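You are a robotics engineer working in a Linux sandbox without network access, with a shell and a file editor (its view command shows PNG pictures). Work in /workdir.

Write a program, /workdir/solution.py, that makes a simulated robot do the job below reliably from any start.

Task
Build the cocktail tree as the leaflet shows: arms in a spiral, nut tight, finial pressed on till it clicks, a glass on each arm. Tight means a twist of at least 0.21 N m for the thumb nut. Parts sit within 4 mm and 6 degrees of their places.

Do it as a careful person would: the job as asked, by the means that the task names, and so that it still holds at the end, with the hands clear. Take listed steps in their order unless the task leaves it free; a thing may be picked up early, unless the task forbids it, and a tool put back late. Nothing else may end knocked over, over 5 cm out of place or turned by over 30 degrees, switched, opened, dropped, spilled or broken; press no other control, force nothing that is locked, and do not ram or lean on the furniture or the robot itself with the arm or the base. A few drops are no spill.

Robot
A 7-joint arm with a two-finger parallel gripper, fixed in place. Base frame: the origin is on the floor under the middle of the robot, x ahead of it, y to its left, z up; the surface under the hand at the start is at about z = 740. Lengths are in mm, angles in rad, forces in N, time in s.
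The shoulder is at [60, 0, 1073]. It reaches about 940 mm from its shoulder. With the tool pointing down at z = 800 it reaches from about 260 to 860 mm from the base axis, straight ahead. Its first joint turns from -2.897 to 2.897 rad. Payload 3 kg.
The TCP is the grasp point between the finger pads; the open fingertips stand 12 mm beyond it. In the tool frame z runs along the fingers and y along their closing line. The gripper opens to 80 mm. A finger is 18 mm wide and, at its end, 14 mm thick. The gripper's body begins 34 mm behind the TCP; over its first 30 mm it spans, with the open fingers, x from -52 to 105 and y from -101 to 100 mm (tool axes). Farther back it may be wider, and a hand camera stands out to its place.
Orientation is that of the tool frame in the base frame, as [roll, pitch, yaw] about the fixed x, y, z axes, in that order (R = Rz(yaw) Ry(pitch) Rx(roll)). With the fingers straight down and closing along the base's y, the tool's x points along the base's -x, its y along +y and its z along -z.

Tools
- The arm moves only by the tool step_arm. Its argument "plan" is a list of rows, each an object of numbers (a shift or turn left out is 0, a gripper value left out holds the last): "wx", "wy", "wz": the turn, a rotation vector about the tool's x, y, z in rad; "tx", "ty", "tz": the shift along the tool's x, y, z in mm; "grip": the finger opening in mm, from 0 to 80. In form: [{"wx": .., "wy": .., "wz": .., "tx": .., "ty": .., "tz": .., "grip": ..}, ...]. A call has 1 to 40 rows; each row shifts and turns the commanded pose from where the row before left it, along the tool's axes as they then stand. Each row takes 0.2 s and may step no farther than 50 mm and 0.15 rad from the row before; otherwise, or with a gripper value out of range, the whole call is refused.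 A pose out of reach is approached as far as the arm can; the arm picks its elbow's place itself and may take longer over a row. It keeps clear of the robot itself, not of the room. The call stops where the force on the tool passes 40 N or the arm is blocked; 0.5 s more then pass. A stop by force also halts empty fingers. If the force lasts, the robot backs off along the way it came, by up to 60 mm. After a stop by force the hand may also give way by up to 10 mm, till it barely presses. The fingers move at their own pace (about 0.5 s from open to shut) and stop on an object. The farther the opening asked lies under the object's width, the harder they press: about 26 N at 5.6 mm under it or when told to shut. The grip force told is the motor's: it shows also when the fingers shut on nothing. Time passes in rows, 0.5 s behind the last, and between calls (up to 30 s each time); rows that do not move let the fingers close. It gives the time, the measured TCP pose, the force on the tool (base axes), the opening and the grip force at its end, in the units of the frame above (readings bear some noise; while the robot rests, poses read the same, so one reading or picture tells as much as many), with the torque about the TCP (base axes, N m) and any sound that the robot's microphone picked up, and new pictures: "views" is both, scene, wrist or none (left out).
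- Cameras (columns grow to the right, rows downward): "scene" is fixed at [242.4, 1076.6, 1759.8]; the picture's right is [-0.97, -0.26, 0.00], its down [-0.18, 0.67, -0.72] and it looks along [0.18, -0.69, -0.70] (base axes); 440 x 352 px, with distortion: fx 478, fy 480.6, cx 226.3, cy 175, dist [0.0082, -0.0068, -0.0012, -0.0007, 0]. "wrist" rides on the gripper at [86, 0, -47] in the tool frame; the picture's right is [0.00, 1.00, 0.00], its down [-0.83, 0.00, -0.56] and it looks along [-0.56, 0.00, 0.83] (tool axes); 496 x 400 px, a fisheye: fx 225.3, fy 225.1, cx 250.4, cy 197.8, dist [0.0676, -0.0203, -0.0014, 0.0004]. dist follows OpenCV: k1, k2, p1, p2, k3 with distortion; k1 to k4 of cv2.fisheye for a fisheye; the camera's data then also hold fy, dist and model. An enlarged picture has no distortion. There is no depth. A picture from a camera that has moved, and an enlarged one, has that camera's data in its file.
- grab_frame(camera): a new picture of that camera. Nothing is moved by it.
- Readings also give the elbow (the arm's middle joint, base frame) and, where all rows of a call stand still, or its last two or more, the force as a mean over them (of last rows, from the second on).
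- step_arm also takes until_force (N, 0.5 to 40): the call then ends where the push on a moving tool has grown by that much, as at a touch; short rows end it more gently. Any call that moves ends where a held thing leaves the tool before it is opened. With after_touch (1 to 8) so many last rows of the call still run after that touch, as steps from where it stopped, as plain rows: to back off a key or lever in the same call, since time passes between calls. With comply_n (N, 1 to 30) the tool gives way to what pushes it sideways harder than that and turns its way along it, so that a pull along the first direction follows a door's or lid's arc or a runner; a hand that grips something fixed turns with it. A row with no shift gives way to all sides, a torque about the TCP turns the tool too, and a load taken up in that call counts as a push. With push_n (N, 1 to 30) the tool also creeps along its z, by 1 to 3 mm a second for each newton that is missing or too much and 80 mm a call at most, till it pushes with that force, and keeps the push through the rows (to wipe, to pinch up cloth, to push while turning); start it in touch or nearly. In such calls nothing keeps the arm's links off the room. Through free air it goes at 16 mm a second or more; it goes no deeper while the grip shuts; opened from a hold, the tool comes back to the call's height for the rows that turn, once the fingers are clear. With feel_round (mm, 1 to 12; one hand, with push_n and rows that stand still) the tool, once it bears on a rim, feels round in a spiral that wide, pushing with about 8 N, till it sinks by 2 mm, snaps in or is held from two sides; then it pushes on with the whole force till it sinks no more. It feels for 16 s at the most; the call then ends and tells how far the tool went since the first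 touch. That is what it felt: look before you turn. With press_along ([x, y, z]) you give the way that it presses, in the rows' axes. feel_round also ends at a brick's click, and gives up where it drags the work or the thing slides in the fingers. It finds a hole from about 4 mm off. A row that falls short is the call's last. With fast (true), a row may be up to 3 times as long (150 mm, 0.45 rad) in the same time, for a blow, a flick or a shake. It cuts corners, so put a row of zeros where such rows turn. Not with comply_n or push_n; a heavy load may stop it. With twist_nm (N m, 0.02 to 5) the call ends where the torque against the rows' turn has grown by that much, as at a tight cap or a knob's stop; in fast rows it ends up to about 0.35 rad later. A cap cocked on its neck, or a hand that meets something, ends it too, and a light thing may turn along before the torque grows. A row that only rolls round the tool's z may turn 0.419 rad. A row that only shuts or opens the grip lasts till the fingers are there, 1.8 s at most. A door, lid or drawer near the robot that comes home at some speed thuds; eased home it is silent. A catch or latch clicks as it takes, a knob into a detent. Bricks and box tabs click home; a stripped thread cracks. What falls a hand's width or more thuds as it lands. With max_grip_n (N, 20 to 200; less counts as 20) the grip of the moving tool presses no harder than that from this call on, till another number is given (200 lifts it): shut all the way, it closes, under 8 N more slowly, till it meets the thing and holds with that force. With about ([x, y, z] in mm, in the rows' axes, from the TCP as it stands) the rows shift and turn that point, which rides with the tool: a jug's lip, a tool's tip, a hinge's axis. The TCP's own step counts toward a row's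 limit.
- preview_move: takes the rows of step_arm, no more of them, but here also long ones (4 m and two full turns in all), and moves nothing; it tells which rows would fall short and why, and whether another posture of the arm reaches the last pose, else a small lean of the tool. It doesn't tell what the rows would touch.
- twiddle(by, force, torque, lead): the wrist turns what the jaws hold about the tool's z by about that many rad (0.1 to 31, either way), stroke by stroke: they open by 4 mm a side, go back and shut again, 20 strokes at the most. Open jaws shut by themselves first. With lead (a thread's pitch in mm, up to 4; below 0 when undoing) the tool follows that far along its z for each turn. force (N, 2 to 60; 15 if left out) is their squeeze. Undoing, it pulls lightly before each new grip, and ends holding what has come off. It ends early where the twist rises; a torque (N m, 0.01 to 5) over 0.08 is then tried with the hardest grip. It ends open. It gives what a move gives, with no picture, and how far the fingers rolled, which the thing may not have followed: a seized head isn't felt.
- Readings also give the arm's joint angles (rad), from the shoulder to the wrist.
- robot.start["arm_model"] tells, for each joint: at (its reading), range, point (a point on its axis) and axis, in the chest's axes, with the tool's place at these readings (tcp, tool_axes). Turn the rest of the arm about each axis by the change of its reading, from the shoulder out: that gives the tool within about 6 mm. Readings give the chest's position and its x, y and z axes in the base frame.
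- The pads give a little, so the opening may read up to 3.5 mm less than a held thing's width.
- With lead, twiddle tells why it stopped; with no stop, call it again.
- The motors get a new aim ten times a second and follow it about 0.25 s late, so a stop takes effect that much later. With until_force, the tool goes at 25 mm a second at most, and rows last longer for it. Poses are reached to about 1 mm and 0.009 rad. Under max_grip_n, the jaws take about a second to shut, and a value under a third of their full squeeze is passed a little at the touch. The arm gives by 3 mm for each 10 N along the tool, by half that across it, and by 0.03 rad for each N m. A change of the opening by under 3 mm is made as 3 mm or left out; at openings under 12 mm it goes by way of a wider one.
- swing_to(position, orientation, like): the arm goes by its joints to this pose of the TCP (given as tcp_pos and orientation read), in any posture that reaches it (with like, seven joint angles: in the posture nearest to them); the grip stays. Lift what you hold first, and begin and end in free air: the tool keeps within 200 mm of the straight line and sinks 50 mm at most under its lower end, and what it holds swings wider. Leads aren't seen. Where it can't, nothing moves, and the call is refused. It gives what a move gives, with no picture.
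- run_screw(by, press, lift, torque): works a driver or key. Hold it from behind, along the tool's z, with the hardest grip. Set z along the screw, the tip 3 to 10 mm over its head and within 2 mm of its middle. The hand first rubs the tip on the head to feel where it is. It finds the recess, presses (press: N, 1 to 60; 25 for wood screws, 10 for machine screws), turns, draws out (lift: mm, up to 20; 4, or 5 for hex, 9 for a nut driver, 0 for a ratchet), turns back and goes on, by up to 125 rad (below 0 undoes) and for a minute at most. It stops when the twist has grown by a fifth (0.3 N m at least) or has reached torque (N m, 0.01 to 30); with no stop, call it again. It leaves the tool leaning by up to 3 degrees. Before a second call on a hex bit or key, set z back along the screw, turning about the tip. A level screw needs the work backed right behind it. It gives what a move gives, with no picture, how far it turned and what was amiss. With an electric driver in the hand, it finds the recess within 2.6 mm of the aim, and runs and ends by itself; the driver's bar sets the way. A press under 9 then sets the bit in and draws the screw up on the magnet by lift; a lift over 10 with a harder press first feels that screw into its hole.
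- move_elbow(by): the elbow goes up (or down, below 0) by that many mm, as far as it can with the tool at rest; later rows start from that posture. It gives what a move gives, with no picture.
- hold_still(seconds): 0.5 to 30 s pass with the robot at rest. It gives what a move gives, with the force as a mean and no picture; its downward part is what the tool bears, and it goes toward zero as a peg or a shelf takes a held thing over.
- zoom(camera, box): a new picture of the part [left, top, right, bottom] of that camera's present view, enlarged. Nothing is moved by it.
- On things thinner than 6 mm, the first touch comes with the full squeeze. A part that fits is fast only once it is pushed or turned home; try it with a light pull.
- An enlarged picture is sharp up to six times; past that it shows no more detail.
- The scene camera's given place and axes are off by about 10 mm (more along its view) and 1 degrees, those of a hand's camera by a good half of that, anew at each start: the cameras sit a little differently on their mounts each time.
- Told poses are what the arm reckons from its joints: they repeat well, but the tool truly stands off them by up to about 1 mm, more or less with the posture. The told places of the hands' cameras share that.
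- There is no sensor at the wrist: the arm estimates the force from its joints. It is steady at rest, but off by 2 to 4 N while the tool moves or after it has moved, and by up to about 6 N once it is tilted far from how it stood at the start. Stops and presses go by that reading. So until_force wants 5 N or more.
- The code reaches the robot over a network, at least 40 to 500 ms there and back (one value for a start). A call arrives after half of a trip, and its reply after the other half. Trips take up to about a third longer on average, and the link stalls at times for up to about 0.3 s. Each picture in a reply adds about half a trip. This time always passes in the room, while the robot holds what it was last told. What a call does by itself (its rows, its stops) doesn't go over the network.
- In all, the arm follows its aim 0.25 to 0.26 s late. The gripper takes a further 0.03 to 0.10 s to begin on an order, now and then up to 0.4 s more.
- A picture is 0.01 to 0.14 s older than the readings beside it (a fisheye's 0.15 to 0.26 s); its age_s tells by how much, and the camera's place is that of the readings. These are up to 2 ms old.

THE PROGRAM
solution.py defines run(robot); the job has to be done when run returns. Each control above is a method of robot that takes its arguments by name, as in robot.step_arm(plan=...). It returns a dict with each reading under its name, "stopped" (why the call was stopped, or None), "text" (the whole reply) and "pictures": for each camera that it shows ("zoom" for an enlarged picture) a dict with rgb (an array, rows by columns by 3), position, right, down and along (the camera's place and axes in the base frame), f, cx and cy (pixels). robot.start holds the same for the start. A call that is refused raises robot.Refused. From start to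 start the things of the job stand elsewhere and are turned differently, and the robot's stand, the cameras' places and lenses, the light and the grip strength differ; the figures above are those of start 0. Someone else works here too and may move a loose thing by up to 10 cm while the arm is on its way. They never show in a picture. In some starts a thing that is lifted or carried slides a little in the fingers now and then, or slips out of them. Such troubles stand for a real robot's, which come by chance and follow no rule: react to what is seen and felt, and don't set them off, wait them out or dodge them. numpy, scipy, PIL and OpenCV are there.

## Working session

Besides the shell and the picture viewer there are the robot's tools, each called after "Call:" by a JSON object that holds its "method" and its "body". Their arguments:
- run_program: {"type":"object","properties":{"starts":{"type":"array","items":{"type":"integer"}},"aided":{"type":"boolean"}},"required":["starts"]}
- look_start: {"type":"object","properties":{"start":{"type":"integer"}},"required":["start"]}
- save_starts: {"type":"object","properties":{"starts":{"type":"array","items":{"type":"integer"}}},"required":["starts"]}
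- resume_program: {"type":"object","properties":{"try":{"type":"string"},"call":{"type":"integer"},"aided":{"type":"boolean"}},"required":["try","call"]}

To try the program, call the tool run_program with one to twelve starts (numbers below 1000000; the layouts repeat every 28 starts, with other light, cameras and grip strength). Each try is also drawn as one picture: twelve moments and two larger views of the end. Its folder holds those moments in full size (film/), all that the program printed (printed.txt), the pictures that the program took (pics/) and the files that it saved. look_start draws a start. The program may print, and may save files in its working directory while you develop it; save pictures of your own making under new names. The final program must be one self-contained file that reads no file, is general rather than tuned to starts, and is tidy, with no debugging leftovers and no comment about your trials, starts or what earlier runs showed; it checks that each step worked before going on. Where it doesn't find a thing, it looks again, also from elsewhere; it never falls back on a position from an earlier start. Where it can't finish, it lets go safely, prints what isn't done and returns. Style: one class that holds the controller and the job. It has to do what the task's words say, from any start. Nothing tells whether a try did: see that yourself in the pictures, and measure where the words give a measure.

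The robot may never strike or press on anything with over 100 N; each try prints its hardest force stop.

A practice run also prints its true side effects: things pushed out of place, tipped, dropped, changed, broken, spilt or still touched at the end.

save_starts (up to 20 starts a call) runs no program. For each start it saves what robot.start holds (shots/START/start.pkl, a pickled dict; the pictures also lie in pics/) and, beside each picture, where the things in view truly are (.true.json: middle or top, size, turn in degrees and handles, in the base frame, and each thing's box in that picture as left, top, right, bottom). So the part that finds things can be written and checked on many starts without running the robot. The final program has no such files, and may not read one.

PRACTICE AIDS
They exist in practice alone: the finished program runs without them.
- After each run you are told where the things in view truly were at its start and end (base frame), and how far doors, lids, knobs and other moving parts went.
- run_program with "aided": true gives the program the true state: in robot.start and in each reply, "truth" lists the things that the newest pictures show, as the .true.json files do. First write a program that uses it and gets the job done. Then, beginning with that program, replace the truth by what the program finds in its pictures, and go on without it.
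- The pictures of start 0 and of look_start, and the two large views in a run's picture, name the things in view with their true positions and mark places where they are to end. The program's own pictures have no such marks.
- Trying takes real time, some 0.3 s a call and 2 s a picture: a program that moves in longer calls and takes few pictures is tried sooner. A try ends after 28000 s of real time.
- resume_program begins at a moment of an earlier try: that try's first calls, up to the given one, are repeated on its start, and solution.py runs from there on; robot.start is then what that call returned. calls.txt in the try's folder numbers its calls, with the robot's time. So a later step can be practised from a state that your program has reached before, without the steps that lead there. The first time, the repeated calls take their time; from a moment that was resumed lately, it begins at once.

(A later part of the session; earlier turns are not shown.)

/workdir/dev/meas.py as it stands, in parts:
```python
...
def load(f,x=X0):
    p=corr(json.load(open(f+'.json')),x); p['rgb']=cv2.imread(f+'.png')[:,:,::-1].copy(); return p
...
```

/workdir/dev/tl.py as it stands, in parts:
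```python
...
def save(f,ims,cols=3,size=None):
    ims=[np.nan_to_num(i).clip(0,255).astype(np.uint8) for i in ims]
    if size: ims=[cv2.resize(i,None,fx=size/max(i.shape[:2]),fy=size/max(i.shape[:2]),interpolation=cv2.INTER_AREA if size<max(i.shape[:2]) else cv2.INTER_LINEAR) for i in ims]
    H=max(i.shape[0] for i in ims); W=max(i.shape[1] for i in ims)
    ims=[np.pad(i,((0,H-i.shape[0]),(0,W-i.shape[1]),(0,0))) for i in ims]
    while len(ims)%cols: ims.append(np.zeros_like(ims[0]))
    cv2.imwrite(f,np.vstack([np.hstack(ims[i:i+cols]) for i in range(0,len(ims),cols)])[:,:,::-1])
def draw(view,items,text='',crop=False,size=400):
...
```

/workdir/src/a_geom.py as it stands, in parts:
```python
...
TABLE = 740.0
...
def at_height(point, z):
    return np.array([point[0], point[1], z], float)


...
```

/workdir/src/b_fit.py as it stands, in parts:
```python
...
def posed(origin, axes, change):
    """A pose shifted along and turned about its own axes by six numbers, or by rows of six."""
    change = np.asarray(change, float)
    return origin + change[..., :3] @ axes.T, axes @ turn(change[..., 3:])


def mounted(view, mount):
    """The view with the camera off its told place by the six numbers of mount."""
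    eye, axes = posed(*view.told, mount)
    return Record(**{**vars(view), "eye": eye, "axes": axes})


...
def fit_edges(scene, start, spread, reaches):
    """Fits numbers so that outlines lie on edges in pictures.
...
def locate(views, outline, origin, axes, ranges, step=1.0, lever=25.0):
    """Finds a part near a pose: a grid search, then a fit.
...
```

```bash
cd /workdir && cat src/c_map.py src/e_ctl.py dev/collect.py dev/tl.py dev/mt.py dev/meas.py; nproc; free -g
```

```text
# ------------------------------------------------------- the table from above

def plan_view(view, tint, z, cell=2.0, steepest=1.0):
    """Lays a picture onto the level plane at z; tints are told against the table's."""
    extent = (view.eye[2] - z) * np.tan(steepest)
    ticks = np.arange(-extent, extent, cell)
    points = np.stack(np.broadcast_arrays(view.eye[0] + ticks[:, None], view.eye[1] + ticks, z), axis=-1)
    pixels = project(view, points)
    colour = tints(sample(view.rgb, pixels)) - tint
    seen = (np.isfinite(colour[..., 0]) & ~behind_hand(view, points) & (apart(points, view.eye) < extent)
            & (np.linalg.norm(pixels - view.centre, axis=-1) < 1.08 * view.focus[0]))
    red, blue, light = np.where(seen[..., None], colour, 0).transpose(2, 0, 1).astype(np.float32)
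    green = seen & (np.abs(red) < 0.12) & (np.abs(blue) < 0.13) & (light > -1.3)
    smooth = [cv2.blur(a.astype(np.float32), (int(70 / cell),) * 2) for a in (light * green, green)]
    light = light - smooth[0] / (smooth[1] + 0.01)
    return Record(points=points, cell=cell, seen=seen, red=red, blue=blue, light=light, green=green)


def ring_mean(plan, layer, inner, outer):
    """The mean of a layer over the seen cells of a ring about each cell; 0 where few are seen."""
    ticks = np.arange(-int(outer / plan.cell), int(outer / plan.cell) + 1) * plan.cell
    radius = np.hypot(ticks[:, None], ticks)
    kernel = ((radius >= inner) & (radius <= outer)).astype(np.float32)
    kernel /= kernel.sum()
    total, seen = (cv2.filter2D(a.astype(np.float32), -1, kernel, borderType=cv2.BORDER_CONSTANT)
                   for a in (layer * plan.seen, plan.seen))
    return total / np.maximum(seen, 0.7)


def peaks(plan, score, least, spacing):
    """The places and heights of a score's peaks, highest first."""
    score = cv2.GaussianBlur(score.astype(np.float32), (0, 0), 1.0)
    tops = np.argwhere((score > least) & (score == ndimage.maximum_filter(score, int(spacing / plan.cell))))
    found = []
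    for i, j in sorted(tops, key=lambda top: -score[tuple(top)]):
        if all(apart(plan.points[i, j], place) > spacing for place, _ in found):
            found.append((plan.points[i, j], float(score[i, j])))
    return found


def spot_foot(view, tint):
    """Where a dark disc as large as the tree's foot shows on the table, or None."""
    plan = plan_view(view, tint, TABLE + FOOT_EDGE, 3.0, 1.05)
    dark = (plan.light < -0.15) & (plan.red > 0.1) & (plan.red < 0.6) & (plan.blue > 0.08)
    score = ring_mean(plan, dark, 0, 40) * ring_mean(plan, dark, 45, 62) * ring_mean(plan, plan.green, 68, 85)
    found = peaks(plan, score, 0.25, 100)
    return at_height(found[0][0], TABLE) if found else None


class CocktailTree:
    """The controller and the job."""

    def __init__(self, robot):
        self.robot = robot
        self.reply = robot.start
        self.lens = robot.start["pictures"]["wrist"]
        self.tint = table_tint(self.lens["rgb"])
        self.mount = np.zeros(6)
        joints = self.reply["joint angles"]
        self.yaw = joints[0] + joints[2] - joints[6]
        self.adopt_pose()

    # ---------------------------------------------------------------- motion

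    @property
    def tcp(self):
        return np.array(self.reply["tcp_pos"], float)

    @property
    def gap(self):
        return self.reply["finger_gap"]

    def call(self, control, **arguments):
        self.reply = getattr(self.robot, control)(**arguments)
        return self.reply

    def adopt_pose(self):
        """Takes the measured pose for the commanded one, as the arm does after a stop."""
        self.aim, self.axes = self.tcp, read_axes(self.reply)
        self.yaw += wrap(bearing(self.axes[:, 1]) - PI / 2 - self.yaw)
        self.tilt = np.arctan2(self.axes[:, 2] @ heading(self.yaw), -self.axes[2, 2])

    def rows_through(self, poses, step):
        """Rows that lead through (position, yaw, tilt) poses; the aim goes to the last."""
        rows = []
        for pose in poses:
            start = np.r_[self.aim, self.yaw, self.tilt]
            way = np.r_[pose] - start
            count = int(max(1, np.ceil(np.linalg.norm(way[:3]) / step), np.ceil(np.hypot(*way[3:]) / 0.13)))
            for i in range(1, count + 1):
                *position, self.yaw, self.tilt = start + way * i / count
                axes = hand_axes(self.yaw, self.tilt)
                shift = (position - self.aim) @ self.axes
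                spin = Rotation.from_matrix(self.axes.T @ axes).as_rotvec()
                rows.append(dict(zip(("tx", "ty", "tz", "wx", "wy", "wz"), map(float, (*shift, *spin)))))
                self.aim, self.axes = np.array(position), axes
        return rows

    def follow(self, poses, step=45.0, grip=None, **options):
        """Moves through the poses and tells whether the hand got to the last."""
        rows = self.rows_through(poses, step)
        if grip is not None:
            rows[0]["grip"] = float(grip)
        for first in range(0, len(rows), 40):
            reply = self.call("step_arm", plan=rows[first:first + 40], **options)
            if reply["stopped"] or "out of reach" in reply["text"]:
                self.adopt_pose()
                return False
        return True

    def move(self, position, yaw=None, tilt=None, **options):
        return self.follow([(position, self.yaw if yaw is None else yaw, self.tilt if tilt is None else tilt)], **options)

    def move_to_height(self, z, **options):
        return self.move(at_height(self.aim, z), **options)

        self.call("step_arm", plan=[{"grip": float(opening)}])

    def upright_elbow(self):
        """Brings the elbow back over the line to the hand if it has wandered aside."""
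        joints = self.reply["joint angles"]
        azimuth = bearing(self.aim - SHOULDER)
        if abs(joints[2]) > 0.6 and -2.0 < self.yaw - azimuth < 3.55:
            like = [azimuth, joints[1], 0.0, joints[3], 0.0, joints[5], azimuth - self.yaw]
            try:
                self.call("swing_to", position=self.reply["tcp_pos"], orientation=self.reply["orientation"],
                          like=[float(angle) for angle in like])
            except self.robot.Refused:
                return
            self.adopt_pose()

    # ---------------------------------------------------------------- seeing

    def view_of(self, picture):
        told = np.array(picture["position"], float), picture_axes(picture)
        tool = told[1] @ CAMERA_AXES.T
        rgb = picture["rgb"].astype(np.float32)
        view = Record(told=told, tool=tool, tcp=told[0] - tool @ CAMERA_PLACE, gap=self.gap, rgb=rgb,
                      tone=cv2.GaussianBlur(np.sqrt(rgb), (0, 0), 0.8),
                      focus=np.array([picture["f"], picture.get("fy", picture["f"])]),
                      centre=np.array([picture["cx"], picture["cy"]]),
                      dist=picture["dist"] if picture.get("model") == "fisheye" else None)
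        return mounted(view, self.mount)

    def look(self):
        return self.view_of(self.robot.grab_frame(camera="wrist")["pictures"]["wrist"])

    def look_closely(self, *balls):
        """An enlarged picture that holds the balls, each a centre and a radius."""
        tool = read_axes(self.reply)
        lens = self.view_of(self.lens)
        lens.eye, lens.axes = posed(self.tcp + tool @ CAMERA_PLACE, tool @ CAMERA_AXES, self.mount)
        rim = np.vstack([lens.axes.T[:2], -lens.axes.T[:2]])
        pixels = project(lens, np.vstack([centre + radius * rim for centre, radius in balls]))
        size = np.array(lens.rgb.shape[1::-1])
        middle = (pixels.min(0) + pixels.max(0)) / 2
        half = np.clip(np.ptp(pixels, axis=0) / 2, 38, 150)
        middle = np.clip(middle, half, size - half)
        box = [int(edge) for edge in (*(middle - half), *(middle + half))]
        return self.view_of(self.robot.zoom(camera="wrist", box=box)["pictures"]["zoom"])

import pickle
def run(robot):
    j=CocktailTree(robot); out={}
    def keep(name,v):
        d=dict(vars(v)); d['rgb']=v.rgb.astype(np.uint8); d.pop('tone'); out[name]=d
    foot=spot_foot(j.view_of(j.lens),j.tint); az=bearing(foot-SHOULDER); out['foot']=foot; out['tint']=j.tint
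    j.move_to_height(max(1050,j.aim[2])); j.upright_elbow()
    for i,(dy,back,z,tilt) in enumerate([(-1.7,95,1010,0),(0,12,1000,0),(0,130,1060,0),(0,110,1010,.35),(1.7,95,1010,0),(1.7,60,1020,-.4),(2.6,10,1000,0)]):
        yaw=az+dy; R=hand_axes(yaw,tilt); p=at_height(foot-back*heading(yaw)-R@CAMERA_PLACE,z)
        j.move(p,yaw,tilt)
        keep(f'cal{i}',j.look_closely((foot+8*UP,80),(foot+190*UP,28)))
        if i in (0,4): keep(f'wide{i}',j.look())
    j.move_to_height(1040)
    for i,(side,d) in enumerate([(1,380),(1,120),(-1,120),(-1,330)]):
        yaw=az+(1.57 if side>0 else -1.57)
        p=foot+side*d*heading(az+PI/2)-60*heading(az)
        if side<0: p=p-60*heading(az)*(d>200)
        j.move(at_height(p,1040),yaw,-.3); j.upright_elbow()
        keep(f'sur{i}',j.look())
    pickle.dump(out,open('data.pkl','wb'))
import sys,glob,json,pickle,os
for _f in ('a_geom','b_fit','c_map'): exec(open(f'/workdir/src/{_f}.py').read())
np.set_printoptions(suppress=True,precision=2,linewidth=200)
MOUNT=np.array([85.8,0,-47.05]); MAX=np.array([[0,1,0],[-.82705,0,-.56213],[-.56213,0,.82705]]).T
def mkview(p,gap=80,mount=np.zeros(6)):
    A=picture_axes(p); tool=A@MAX.T; o=np.array(p['position'],float)
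    eye,axes=posed(o,A,mount)
    rgb=p['rgb'].astype(np.float32)
    return Record(eye=eye,axes=axes,told=(o,A),tool=tool,tcp=o-tool@MOUNT,gap=gap,rgb=rgb,tone=cv2.GaussianBlur(np.sqrt(rgb),(0,0),0.8),
       focus=np.array([p['f'],p.get('fy',p['f'])]),centre=np.array([p['cx'],p['cy']]),dist=p['dist'] if p.get('model')=='fisheye' else None)
def loadpic(f):
    p=json.load(open(f+'.json')); p['rgb']=cv2.imread(f+'.png')[:,:,::-1].copy(); return p
def save(f,ims,cols=3,size=None):
    ims=[np.nan_to_num(i).clip(0,255).astype(np.uint8) for i in ims]
    if size: ims=[cv2.resize(i,None,fx=size/max(i.shape[:2]),fy=size/max(i.shape[:2]),interpolation=cv2.INTER_AREA if size<max(i.shape[:2]) else cv2.INTER_LINEAR) for i in ims]
    H=max(i.shape[0] for i in ims); W=max(i.shape[1] for i in ims)
    ims=[np.pad(i,((0,H-i.shape[0]),(0,W-i.shape[1]),(0,0))) for i in ims]
    while len(ims)%cols: ims.append(np.zeros_like(ims[0]))
    cv2.imwrite(f,np.vstack([np.hstack(ims[i:i+cols]) for i in range(0,len(ims),cols)])[:,:,::-1])
def draw(view,items,text='',crop=False,size=400):
    im=view.rgb.astype(np.uint8).copy(); P=[]
    for outline,o,A in items:
        e=seen_edges(view,outline,o,A); P.append(project(view,o+e[:,:3]@A.T))
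    P=np.vstack(P) if P else np.zeros((0,2))
    k=size/max(im.shape[:2]); off=np.zeros(2)
    if crop and len(P):
        lo,hi=P.min(0),P.max(0); h=(hi-lo).max()*.65+5; off=(lo+hi)/2-h; k=size/2/h
    im=cv2.warpAffine(im,np.array([[k,0,-off[0]*k],[0,k,-off[1]*k]]),(size,size),flags=cv2.INTER_CUBIC)
    for p in (P-off)*k: cv2.circle(im,(int(p[0]*16),int(p[1]*16)),14,(0,255,255),-1,cv2.LINE_AA,4)
    cv2.putText(im,text,(3,14),0,.45,(255,255,0),1); return im
import sys,cv2,numpy as np,glob
# usage: mt.py out cols size [rot] files...
out,cols,size=sys.argv[1],int(sys.argv[2]),int(sys.argv[3]); fs=sys.argv[4:]
rot=False
if fs[0]=='rot': rot=True; fs=fs[1:]
ims=[]
for f in fs:
    a=cv2.imread(f)
    if rot: a=a[::-1,::-1].copy()
    s=size/max(a.shape[:2]); a=cv2.resize(a,None,fx=s,fy=s,interpolation=cv2.INTER_AREA if s<1 else cv2.INTER_CUBIC)
    ims.append((a,f))
H=max(a.shape[0] for a,_ in ims)
o=[]
for a,f in ims:
    b=np.zeros((H,size,3),np.uint8); b[:a.shape[0],:a.shape[1]]=a[:,:size]
    cv2.putText(b,f.split('/')[-1][:-4],(3,14),0,.45,(0,255,255),1); o.append(b)
while len(o)%cols: o.append(np.zeros_like(o[0]))
cv2.imwrite(out,np.vstack([np.hstack(o[i:i+cols]) for i in range(0,len(o),cols)]))
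exec(open('dev/base.py').read())
import json,pickle,glob
def corr(p,x):
    q=dict(p); A=axes(p); q['position']=np.array(p['position'])+A@x[:3]; A=A@Rot.from_rotvec(x[3:6]).as_matrix()
    q['right'],q['down'],q['along']=A.T; return q
X0=np.array([3.345,.513,-8.17,-.003,.001,-.003])
def load(f,x=X0):
    p=corr(json.load(open(f+'.json')),x); p['rgb']=cv2.imread(f+'.png')[:,:,::-1].copy(); return p
def rect(p,O,u,v,half,n=600,grid=5):
    O,u,v=map(lambda a:np.array(a,float),(O,u,v))
    g=(np.arange(n)-(n-1)/2)*2*half/n
    U,V=np.meshgrid(g,-g); X=O+U[...,None]*u+V[...,None]*v
    uv=proj(p,X.reshape(-1,3)).reshape(n,n,2).astype(np.float32)
    im=cv2.remap(p['rgb'],uv[...,0],uv[...,1],cv2.INTER_CUBIC)
    ov=im.copy()
    for t in np.arange(-int(half/grid)*grid,half,grid):
        k=int(round((n-1)/2+t*n/2/half)); col=(255,0,0) if t==0 else (0,255,255)
        cv2.line(ov,(k,0),(k,n),col,1); cv2.line(ov,(0,k),(n,k),col,1)
    return cv2.addWeighted(im,.75,ov,.25,0)
def side(p,O,half,n=600,grid=5):
    d=np.array(O)-p['position']; u=np.array([d[1],-d[0],0]); u/=np.linalg.norm(u)
    return rect(p,O,u,[0,0,1],half,n,grid)
def save(f,ims,cols=3):
    ims=list(ims)
    while len(ims)%cols: ims.append(np.zeros_like(ims[0]))
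    cv2.imwrite(f,np.vstack([np.hstack(ims[i:i+cols]) for i in range(0,len(ims),cols)])[:,:,::-1])
2
               total        used        free      shared  buff/cache   available
Mem:               3           0           3           0           0           3
Swap:              0           0           0
```

```bash
cd /workdir && cat dev/base.py dev/exp.py; ls runs/010_start0 runs/010_start0/pics; cat runs/010_start0/printed.txt; cat runs/010_start0/calls.txt | cut -c1-200
```

```text
import numpy as np, cv2
from scipy.spatial.transform import Rotation as Rot
def Rof(r): return Rot.from_euler('xyz', r['orientation']).as_matrix()
def down(yaw, tilt=0.0):
    # yaw: direction in which the camera looks (tool -x)
    return Rot.from_euler('z', yaw).as_matrix() @ Rot.from_euler('y', -tilt).as_matrix() @ np.diag([-1.,1,-1])
class C:
    def __init__(s, robot):
        s.robot=robot; s.r=robot.start; s.p=np.array(s.r['tcp_pos']); s.R=Rof(s.r)
    def rows(s,p,R,step=45,ang=0.14):
        p=np.array(p,float)
        w=Rot.from_matrix(s.R.T@R).as_rotvec()
        n=int(max(1,np.ceil(np.linalg.norm(p-s.p)/step),np.ceil(np.linalg.norm(w)/ang)))
        rows=[];Rc=s.R.copy();d=(p-s.p)/n
        for i in range(n):
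            t=Rc.T@d
            rows.append(dict(tx=t[0],ty=t[1],tz=t[2],wx=w[0]/n,wy=w[1]/n,wz=w[2]/n))
            Rc=Rc@Rot.from_rotvec(w/n).as_matrix()
        return rows
    def go(s,p,R=None,step=45,grip=None,**kw):
        R=s.R if R is None else R
        rows=s.rows(p,R,step)
        if grip is not None: rows[0]['grip']=grip
        while rows:
            s.r=s.robot.step_arm(plan=rows[:40],**kw); rows=rows[40:]
            if s.r['stopped']: break
        print('go',np.round(p,1),'->',s.r['tcp_pos'],s.r['orientation'],s.r['stopped'],s.r['ft_force'],s.r['finger_gap'],s.r['joint angles'])
        s.p=np.array(s.r['tcp_pos']); s.R=Rof(s.r)
        return s.r
def axes(p): return np.array([p['right'],p['down'],p['along']],float).T
def ray(p,uv):
    uv=np.atleast_2d(np.array(uv,float))
    x=(uv[:,0]-p['cx'])/p['f']; y=(uv[:,1]-p['cy'])/p.get('fy',p['f'])
    if p.get('model')=='fisheye':
        td=np.hypot(x,y); t=td.copy(); k=p['dist']
        for _ in range(10):
            t2=t*t
            t-= (t*(1+t2*(k[0]+t2*(k[1]+t2*(k[2]+t2*k[3]))))-td)/(1+t2*(3*k[0]+t2*(5*k[1]+t2*(7*k[2]+9*t2*k[3]))))
        s=np.sin(t)/np.maximum(td,1e-9); d=np.c_[x*s,y*s,np.cos(t)]
    else:
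        d=np.c_[x,y,np.ones_like(x)]; d/=np.linalg.norm(d,axis=1)[:,None]
    return d@axes(p).T
def proj(p,X):
    c=(np.atleast_2d(X)-np.array(p['position']))@axes(p)
    if p.get('model')=='fisheye':
        r=np.hypot(c[:,0],c[:,1]); t=np.arctan2(r,c[:,2]); k=p['dist']; t2=t*t
        s=t*(1+t2*(k[0]+t2*(k[1]+t2*(k[2]+t2*k[3]))))/np.maximum(r,1e-9)
    else: s=1/c[:,2]
    return np.c_[c[:,0]*s*p['f']+p['cx'],c[:,1]*s*p.get('fy',p['f'])+p['cy']]
def onz(p,uv,z):
    d=ray(p,uv); o=np.array(p['position'],float)
    return o+d*((z-o[2])/d[:,2])[:,None]
def zoom_at(c,X,rad,wp):
    # wp: any wrist picture (intrinsics)
    q=dict(wp); R=c.R; q['position']=c.p+R@[86,0,-47]
    q['right']=R@[0,1,0]; q['down']=R@[-.829,0,-.559]; q['along']=R@[-.559,0,.829]
    X=np.array(X,float)
    pts=X+rad*np.array([q['right'],-q['right'],q['down'],-q['down']])
    uv=proj(q,pts); b=[*uv.min(0),*uv.max(0)]
    b=[int(max(0,b[0])),int(max(0,b[1])),int(min(496,b[2]+1)),int(min(400,b[3]+1))]
    r=c.robot.zoom(camera='wrist',box=b); print('zoom',b,r['text'])
    return r['pictures']['zoom']
np.set_printoptions(suppress=True,precision=2,linewidth=200)
def U(a): return np.array([np.cos(a),np.sin(a),0.])
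STD=('time_s','tcp_pos','orientation','ft_force','moment','finger_gap','grip_force','joint angles','elbow','chest','joints allow','mean force')
class E:
    def __init__(s,robot):
        s.robot=robot; s.r=robot.start; s.sync()
    def sync(s):
        s.p=np.array(s.r['tcp_pos']); s.R=Rof(s.r)
        y=s.R[:,1]; yaw=np.arctan2(-y[0],y[1]); q=s.r['joint angles']
        ref=getattr(s,'yaw',q[0]+q[2]-q[6])
        s.yaw=ref+(yaw-ref+np.pi)%(2*np.pi)-np.pi
        s.tilt=np.arctan2(s.R[:,2]@U(s.yaw),-s.R[2,2])
    def say(s,tag,r):
        s.r=r
        ex=[l for l in r['text'].split('\n') if not l.startswith(STD)]
        print(tag,r['time_s'],r['tcp_pos'],'F',r['ft_force'],'M',r['moment'],'gap',r['finger_gap'],r['grip_force'],r['stopped'] or '',ex or '')
        return r
    def go(s,p=None,yaw=None,tilt=None,step=45,grip=None,tag='go',**kw):
        p=s.p if p is None else np.array(p,float); yaw=s.yaw if yaw is None else yaw; tilt=s.tilt if tilt is None else tilt
        n=int(max(1,np.ceil(np.linalg.norm(p-s.p)/step),np.ceil(np.hypot(yaw-s.yaw,tilt-s.tilt)/.13)))
        rows=[];p0,y0,t0=s.p,s.yaw,s.tilt
        for i in range(1,n+1):
            f=i/n; q=p0+(p-p0)*f; R=down(y0+(yaw-y0)*f,t0+(tilt-t0)*f)
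            t=s.R.T@(q-s.p); w=Rot.from_matrix(s.R.T@R).as_rotvec()
            rows.append(dict(tx=t[0],ty=t[1],tz=t[2],wx=w[0],wy=w[1],wz=w[2])); s.p=q; s.R=R
        s.yaw,s.tilt=yaw,tilt
        if grip is not None: rows[0]['grip']=grip
        while rows:
            r=s.robot.step_arm(plan=rows[:40],**kw); rows=rows[40:]
            if r['stopped']: break
        s.say(tag,r)
        if r['stopped']: s.sync()
        return r
    def z(s,z,**kw): return s.go([s.p[0],s.p[1],z],**kw)
    def grip(s,g,**kw): return s.say('grip',s.robot.step_arm(plan=[{'grip':g}],**kw))
    def see(s,X,rad): return zoom_at(s,X,rad,WP)
    def scene(s,X,rad=40):
        u=proj(SP,np.array(X,float))[0]
        s.robot.zoom(camera='scene',box=[int(u[0]-rad),max(0,int(u[1]-rad)),int(u[0]+rad),int(u[1]+rad)])
WP=dict(f=225.3,fy=225.1,cx=250.4,cy=197.8,dist=[0.0676,-0.0203,-0.0014,0.0004],model='fisheye')
SP={"position": [242.4, 1076.6, 1759.8], "right": [-0.9665, -0.2567, 0.0], "down": [-0.1788, 0.673, -0.7177], "along": [0.1843, -0.6937, -0.6963], "f": 478.0, "cx": 226.3, "cy": 175.0}
POLE=np.array([507.8,-24.7,0])
ARMS=[(384,93,-125),(495,315,-116),(506,488,-107),(655,105,52),(654,409,-37),(746,257,17)]
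SPACERS=[(331,-35),(307,-76),(352,-143),(573,-313),(516,-447)]
def wrapto(a,lo): return lo+(a-lo)%(2*np.pi)
def pick_arm(e,i,tilt=.175,d=56):
    x,y,a=ARMS[i]; a=np.radians(a); hub=np.array([x,y,0])-49.5*U(a)
    g=hub+d*U(a); yaw=wrapto(a+np.pi,np.arctan2(y,x-60)-2.2)
    e.z(1020); e.go(g+[0,0,1020],yaw,tilt,grip=30); e.z(775); e.z(755,step=10); e.grip(0); e.z(1020)
def put_arm(e,k,z,d=56):
    yaw=wrapto(np.radians(15+60*k),-2.0)
    e.go(POLE-d*U(yaw)+[0,0,1020],yaw); e.z(960); e.z(z+9,step=5,until_force=12,tag='down')
def pick_spacer(e,i,yaw=0):
    x,y=SPACERS[i]
    e.z(1020); e.go([x,y,1020],yaw,0,grip=45); e.z(775); e.z(753.5,step=10); e.grip(0); e.z(1020)
def put_spacer(e,z=908):
    e.go(POLE+[0,0,1020],0,0); e.z(960); e.z(z,step=5,until_force=12,tag='down'); e.grip(45)
runs/010_start0:
calls.txt
data.pkl
film
film.png
pics
printed.txt
solution.py

runs/010_start0/pics:
000_scene.json
000_scene.png
000_wrist.json
000_wrist.png
003_zoom.json
003_zoom.png
005_wrist.json
005_wrist.png
007_zoom.json
007_zoom.png
010_zoom.json
010_zoom.png
012_zoom.json
012_zoom.png
015_zoom.json
015_zoom.png
016_wrist.json
016_wrist.png
018_zoom.json
018_zoom.png
021_zoom.json
021_zoom.png
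024_wrist.json
024_wrist.png
027_wrist.json
027_wrist.png
030_wrist.json
030_wrist.png
034_wrist.json
034_wrist.png
1 1.1 s step_arm
2 5.0 s step_arm
3 5.5 s zoom
4 6.2 s grab_frame
5 10.3 s step_arm
6 10.8 s zoom
7 12.6 s step_arm
8 13.1 s zoom
9 14.9 s step_arm
10 15.4 s zoom
11 19.5 s step_arm
12 20.0 s zoom
13 20.8 s grab_frame
14 22.8 s step_arm
15 23.3 s zoom
16 26.2 s step_arm
17 26.7 s zoom
18 28.1 s step_arm
19 31.0 s step_arm
20 31.5 s grab_frame
21 34.0 s step_arm
22 34.5 s grab_frame
23 40.7 s step_arm
24 41.2 s grab_frame
25 43.5 s step_arm
26 45.8 s swing_to
27 46.3 s grab_frame
```

```bash
cd /workdir && python3 dev/mt.py v/m.png 4 400 runs/010_start0/pics/{003,007,010,012,015,018,021}_zoom.png runs/010_start0/pics/005_wrist.png runs/010_start3/pics/*_zoom.png; ls shots/0 shots/0/pics; cat shots/0/pics/000_wrist.true.json | head -c 1500
```

```text
shots/0:
pics
start.pkl

shots/0/pics:
000_scene.json
000_scene.png
000_scene.true.json
000_wrist.json
000_wrist.png
000_wrist.true.json
{"time_s": 0.0, "things": [{"name": "tree arm", "centre": [506.0, 488.0, 746.0], "size": [126.0, 47.0, 12.0], "yaw": -107.0, "tilt": 0, "foot_top_z": [740.0, 752.0], "box": [470, 106, 500, 144]}, {"name": "banded shooter glass", "centre": [408.0, -235.0, 768.0], "size": [47.0, 47.0, 56.0], "yaw": 66.0, "tilt": 0, "foot_top_z": [740.0, 796.0], "box": [101, 15, 155, 60]}, {"name": "tree spacer", "centre": [352.0, -143.0, 747.0], "size": [24.0, 23.0, 14.0], "yaw": -42.0, "tilt": 0, "foot_top_z": [740.0, 754.0], "box": [182, -14, 204, 6]}, {"name": "tree arm", "centre": [495.0, 315.0, 746.0], "size": [126.0, 47.0, 12.0], "yaw": -116.0, "tilt": 0, "foot_top_z": [740.0, 752.0], "box": [419, 82, 462, 132]}, {"name": "banded shooter glass", "centre": [647.0, -388.0, 768.0], "size": [47.0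, 47.0, 56.0], "yaw": -94.0, "tilt": 0, "foot_top_z": [740.0, 796.0], "box": [70, 166, 102, 199]}, {"name": "tree spacer", "centre": [307.0, -76.0, 747.0], "size": [24.0, 23.0, 14.0], "yaw": 42.0, "tilt": 0, "foot_top_z": [740.0, 754.0], "box": [230, -43, 249, -25]}, {"name": "tree arm", "centre": [384.0, 93.0, 746.0], "size": [126.0, 47.0, 12.0], "yaw": -125.0, "tilt": 0, "foot_top_z": [740.0, 752.0], "box": [313, -12, 386, 57]}, {"name": "banded shooter glass", "centre": [384.0, -351.0, 768.0], "size": [47.0, 47.0, 56.0], "yaw": 40.0, "tilt": 0, "foot_top_z": [740.0, 796.0], "box": [39, 12, 97, 67]}, {"name": "tree spacer", "centre": [331.0, -35.0, 747.0], "size": [24.0, 23.0, 14.0], "yaw": 144.0, "
```

View /workdir/v/m.png

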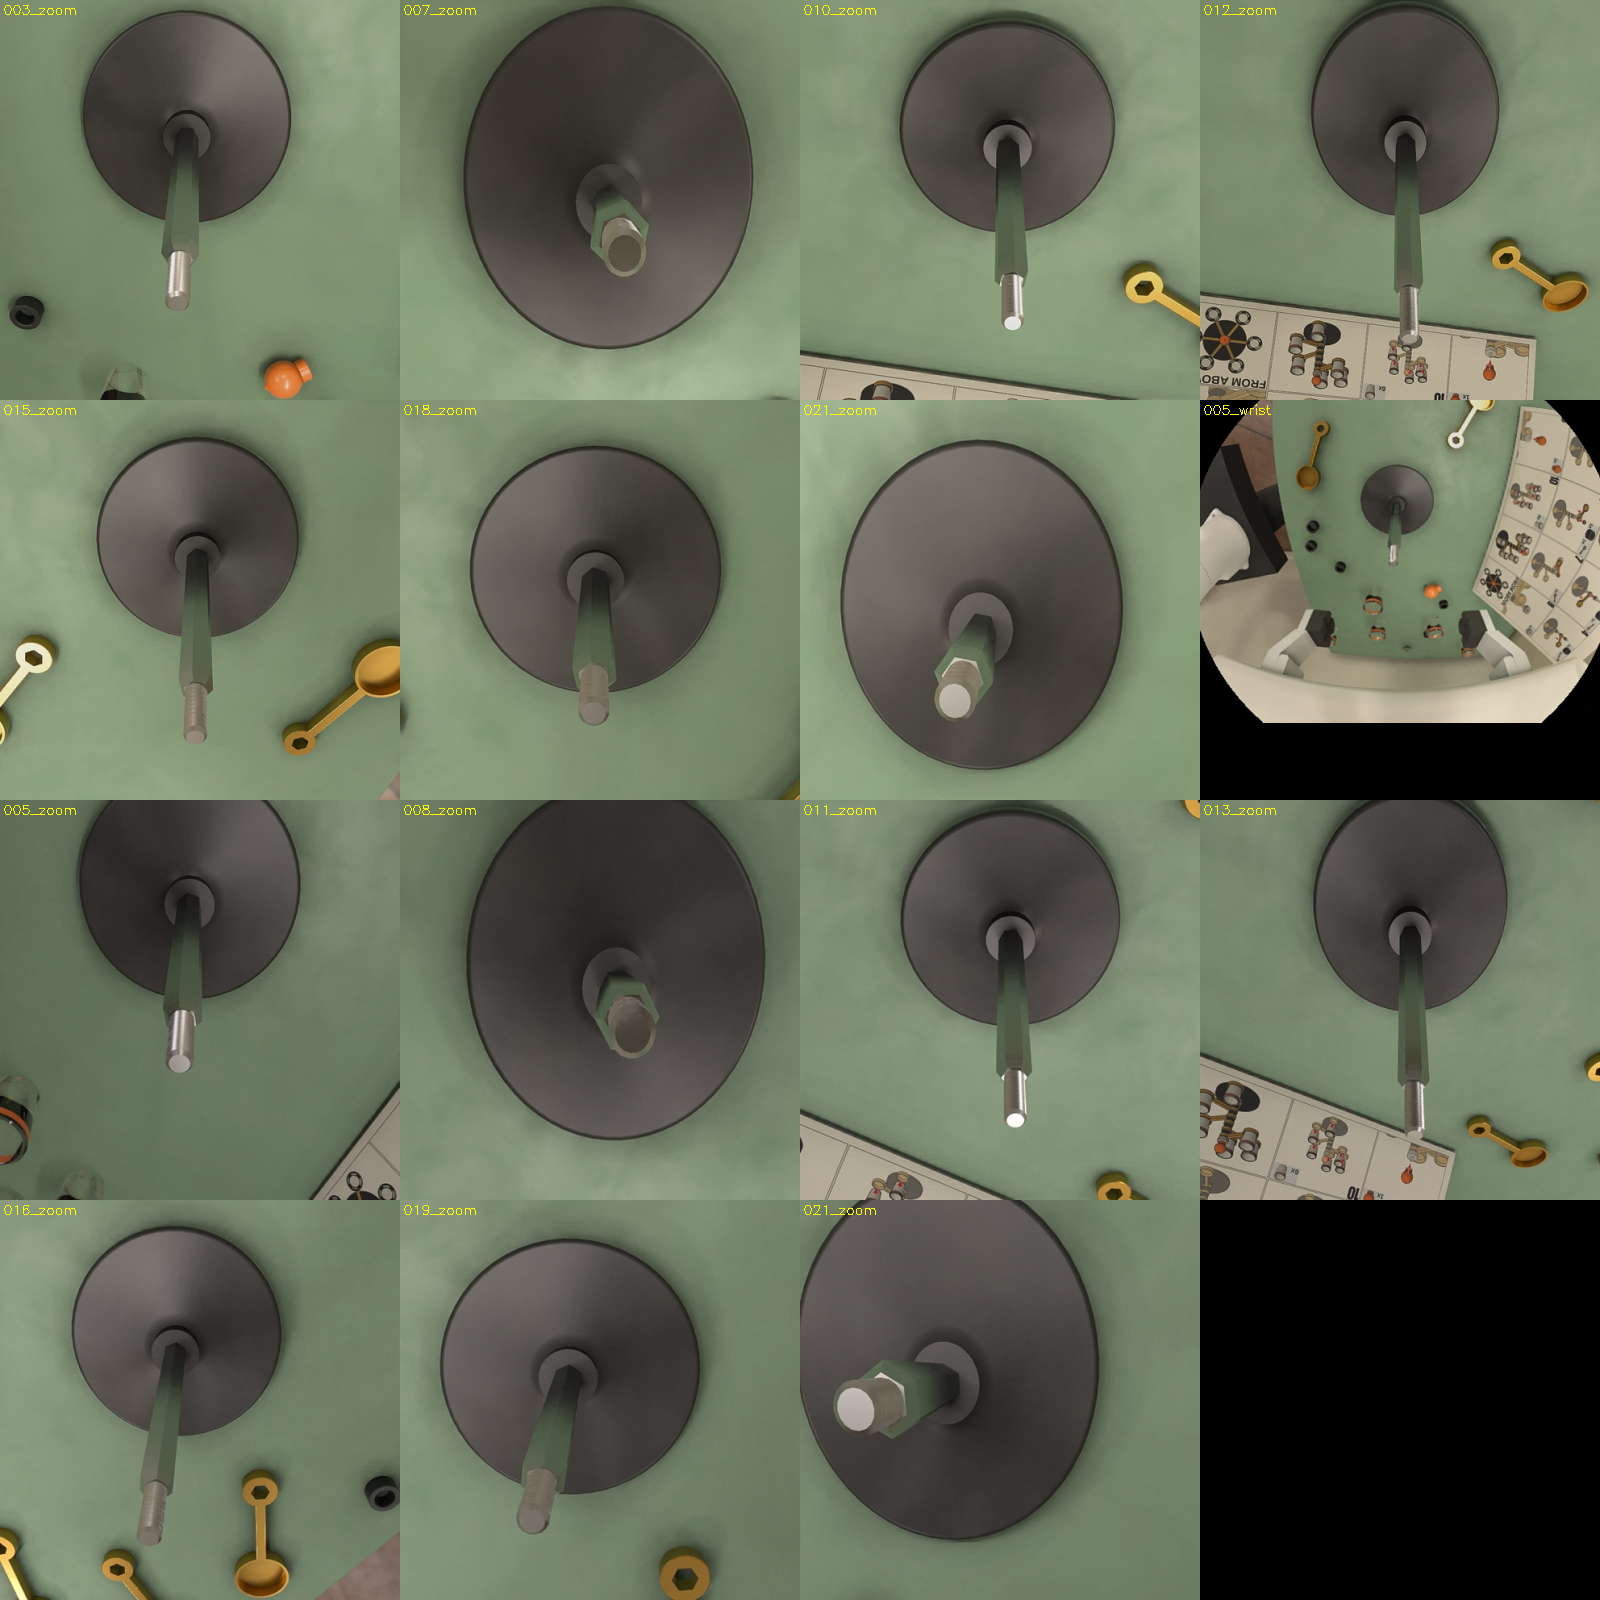

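```bash
cd /workdir && cat >> dev/tl.py <<'EOF'
def loaddata(d):
    D=pickle.load(open(d+'/data.pkl','rb'))
    for k,v in list(D.items()):
        if isinstance(v,dict):
            v=Record(**v); v.rgb=v.rgb.astype(np.float32); v.tone=cv2.GaussianBlur(np.sqrt(v.rgb),(0,0),0.8); D[k]=v
    return D
EOF
cat > t.py <<'EOF'
exec(open('dev/tl.py').read())
import time
I=np.eye(3)
ims=[]
for s in (0,1,2,3,9,17):
    D=loaddata(f'runs/010_start{s}'); V=[D[f'cal{i}'] for i in range(7)]; foot=D['foot']
    t=time.time()
    # each rim alone
    own=[locate([v],foot_outline,foot,I,[25,25,8,0,0,0],step=4.0) for v in V]
    print(s,V[0].rgb.shape,time.time()-t)
    print(np.array([[*o.origin,o.share] for o in own]).T)
EOF
python3 t.py
```

```text
0 (496, 496, 3) 0.19886136054992676
[[501.32 510.46 510.58 513.57 511.62 511.79 506.12]
 [-27.82 -29.51 -30.66 -30.3  -20.63 -24.66 -19.73]
 [734.03 733.92 733.71 735.66 734.28 733.14 734.12]
 [  0.92   0.99   0.93   0.93   0.92   0.96   0.99]]
1 (496, 496, 3) 0.17323756217956543
[[434.67 421.94 421.68 423.59 420.2  422.56 427.45]
 [345.49 348.95 348.72 350.25 336.33 334.39 332.6 ]
 [736.35 737.02 735.95 738.37 736.64 735.46 737.6 ]
 [  0.93   0.92   0.93   0.92   0.94   0.96   0.99]]
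2 (496, 496, 3) 0.17280101776123047
[[547.13 538.61 540.43 536.12 541.04 538.04 545.72]
 [ 86.37  84.58  86.8   84.32  77.69  80.48  77.36]
 [752.57 753.27 747.82 751.35 753.33 753.43 753.03]
 [  0.92   0.84   0.81   0.92   0.92   0.96   0.86]]
3 (496, 496, 3) 0.17238235473632812
[[ 540.47  530.1   528.13  531.42  546.56  547.09  554.39]
 [-263.48 -279.34 -278.71 -279.61 -287.91 -289.38 -281.41]
 [ 740.8   741.53  739.76  738.35  741.43  744.23  741.71]
 [   0.82    0.86    0.93    0.92    0.93    0.95    0.75]]
9 (496, 496, 3) 0.1793651580810547
[[507.43 504.11 503.19 504.46 511.33 510.81 514.09]
 [ 51.08  44.43  45.38  44.07  42.47  42.96  45.72]
 [743.73 743.83 743.93 742.41 743.94 745.26 743.46]
 [  0.92   0.9    0.93   0.93   0.94   0.96   0.84]]
17 (496, 496, 3) 0.17138242721557617
[[479.02 479.54 479.12 479.92 474.52 474.33 473.61]
 [339.7  343.95 343.84 343.41 344.41 344.08 341.57]
 [743.05 742.3  743.19 743.83 743.31 741.38 742.95]
 [  0.91   0.99   0.93   0.93   0.93   0.97   0.99]]
```

```bash
cd /workdir && cat > t.py <<'EOF'
exec(open('dev/tl.py').read())
import time
from scipy.optimize import least_squares
I=np.eye(3)
ims=[]
for s in (0,1,2,3,9,17):
    D=loaddata(f'runs/010_start{s}'); V=[D[f'cal{i}'] for i in range(7)]; foot=D['foot']
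    t=time.time()
    own=[locate([v],foot_outline,foot,I,[25,25,14,0,0,0],step=4.0) for v in V]
    # linear start
    def res(x):
        r=[]
        for v,o in zip(V,own):
            loc=(o.origin-v.eye)@v.axes; e,a=posed(*v.told,x[:6]); r.append(e+a@loc-at_height(foot+[*x[6:8],0],TABLE))
        return np.r_[np.concatenate(r),x[:3]/8,x[3:6]/.01]
    x=least_squares(res,np.zeros(8)).x
    sp=[8,8,8,.012,.012,.012,30,30,3,.01,3]
    def scene(n,stud=False):
        it=[]
        for v in V:
            m=mounted(v,n[:6]); it.append((m,foot_outline,foot+n[6:9],I*[1+n[9],1+n[9],1]))
            if stud: it.append((m,stud_outline,foot+[n[6],n[7],n[10]],I))
        return it
    n,sh=fit_edges(scene,np.r_[x,0,0,0],sp,[4,3,2,1.5,1,.8,.6])
    print(s,'rim ',n*[1,1,1,1e3,1e3,1e3,1,1,1,65,1],sh)
    st=[locate([mounted(v,n[:6])],stud_outline,foot+[*n[6:8],0],I,[4,4,3,0,0,0],step=1.0) for v in V]
    print(np.array([[*(o.origin-foot-[*n[6:8],0]),o.share] for o in st]).T)
    n,sh=fit_edges(lambda n:scene(n,True),n,sp,[2,1.5,1,.8,.6,.5,.5])
    print(s,'both',n*[1,1,1,1e3,1e3,1e3,1,1,1,65,1],sh,foot+n[6:9],time.time()-t)
    it=scene(n,True)
    if s in(0,2,3):
        for i in range(7): ims.append(draw(it[2*i+1][0],[it[2*i+1][1:]],f'{s} {i}',True,220))
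        for i in range(7): ims.append(draw(it[2*i][0],[it[2*i][1:]],f'{s} {i}',True,220))
save('v/m.png',ims,7)
EOF
python3 t.py
```

```text
0 rim  [ 1.64  1.68 -9.24  0.13  9.14 -0.11 -2.97  7.13  2.91 -0.07  0.  ] [0.89 0.99 0.93 0.88 0.87 0.96 0.99]
[[-0.14  0.47  1.18  1.7   1.51  1.15  0.96]
 [ 0.42 -0.5  -0.51 -0.96  1.07  0.3   0.52]
 [ 0.24  0.2  -0.46 -0.5  -0.32 -0.11  0.4 ]
 [ 0.77  0.94  0.99  0.92  0.88  0.86  0.87]]
0 both [ 3.13  2.32 -9.19  1.9   5.52 -3.16 -2.88  7.16  2.83 -0.    1.33] [0.92 0.25 0.99 0.67 0.93 0.98 0.9  0.86 0.92 0.24 0.96 0.85 0.99 0.93] [506.94 -25.22 742.83] 0.49614787101745605
1 rim  [-7.11 -0.71 -6.73 -9.22 -2.94 -5.03  2.62 -8.78  3.59 -0.21  0.  ] [0.94 0.92 0.93 0.92 0.94 0.96 0.99]
[[ 0.78 -0.04  0.51  1.53 -0.99 -0.62 -0.2 ]
 [ 0.1   0.87  1.35  1.76  0.26 -0.16 -0.78]
 [ 0.63  0.31 -0.29 -0.48  0.41  0.36  1.  ]
 [ 0.87  0.94  0.98  0.92  0.84  0.85  0.94]]
1 both [ -8.06  -1.32  -6.8  -10.92  -0.66  -3.17   2.65  -8.7    3.61  -0.24   0.91] [0.93 0.89 0.92 0.95 0.93 0.98 0.92 0.68 0.94 0.83 0.96 0.84 0.99 0.96] [427.02 341.66 743.61] 0.4372832775115967
2 rim  [-3.77 -3.29 10.03 -3.8  -4.3   9.34 -1.19  1.8   3.45 -0.08  0.  ] [0.92 0.85 0.93 0.76 0.33 0.96 0.86]
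[[-1.67  1.24  0.67  1.77  2.35  1.48  0.83]
 [-0.85 -0.77 -1.87 -1.85  1.21  1.08  1.58]
 [ 0.32 -1.68  0.74  0.12  0.66  0.67  1.01]
 [ 0.86  0.64  0.98  0.89  0.81  0.69  0.97]]
2 both [ -0.84  -3.56  10.35  -3.84 -11.67   2.72  -1.11   1.64   2.63  -0.01   0.75] [0.9  0.85 0.85 0.85 0.93 0.8  0.61 0.82 0.33 0.22 0.93 0.69 0.86 0.93] [543.21  81.86 742.63] 0.4479193687438965
3 rim  [10.36  7.09  0.89 -6.3  -0.12 -9.72 11.44 10.28  2.75  0.45  0.  ] [0.85 0.86 0.4  0.92 0.94 0.93 0.36]
[[ 0.57  0.3   0.39  1.69  0.14  0.04  0.35]
 [-1.36  0.13  0.22  0.07  0.74  0.2  -2.02]
 [ 0.98  0.75  1.12  0.69  1.56  1.46  2.57]
 [ 0.92  0.86  0.99  0.86  0.87  0.86  0.93]]
3 both [ 9.46  6.86  1.68 -6.58  1.5  -7.38 11.66  9.99  2.89  0.27  1.64] [0.84 0.46 0.86 0.81 0.36 0.68 0.92 0.61 0.58 0.76 0.93 0.81 0.24 0.28] [ 542.05 -276.41  742.89] 0.4443168640136719
9 rim  [ 3.84  3.06  3.79 -1.04 -7.35 -1.91  4.64  2.29  3.68 -0.28  0.  ] [0.92 0.9  0.55 0.92 0.94 0.96 0.84]
[[-0.24  0.16  0.22  1.93 -0.1  -0.18 -0.06]
 [-0.73 -0.12  0.24 -0.27  0.33 -0.09 -0.24]
 [-0.27 -0.16 -0.04 -0.68  0.51  0.33 -0.22]
 [ 0.92  0.94  0.99  0.93  0.85  0.88  0.98]]
9 both [ 3.84  3.11  3.72 -1.05 -7.37 -1.76  4.58  2.25  4.   -0.33  0.83] [0.92 0.93 0.9  0.94 0.52 0.87 0.93 0.67 0.93 0.84 0.96 0.9  0.84 0.96] [508.75  46.42 744.  ] 0.4593160152435303
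17 rim  [ 0.12 -3.26 -1.26 -0.21 -1.1   1.89 -0.62 -0.63  2.   -0.01  0.  ] [0.82 0.99 0.93 0.82 0.93 0.97 0.99]
[[ 0.18 -0.17  0.4  -0.11 -0.21 -0.08  0.45]
 [ 0.74  0.06  0.5  -0.24 -0.13 -0.33 -0.48]
 [ 0.42 -1.13 -0.75 -0.17  0.07 -0.37  1.04]
 [ 0.8   0.89  0.98  0.73  0.87  0.88  0.92]]
17 both [-0.34 -2.97 -1.17  0.8  -0.03  2.95 -0.55 -0.67  1.91  0.01 -0.  ] [0.85 0.82 0.99 0.89 0.93 0.9  0.92 0.7  0.92 0.87 0.97 0.88 0.99 0.83] [477.04 341.92 741.91] 0.4544079303741455
```

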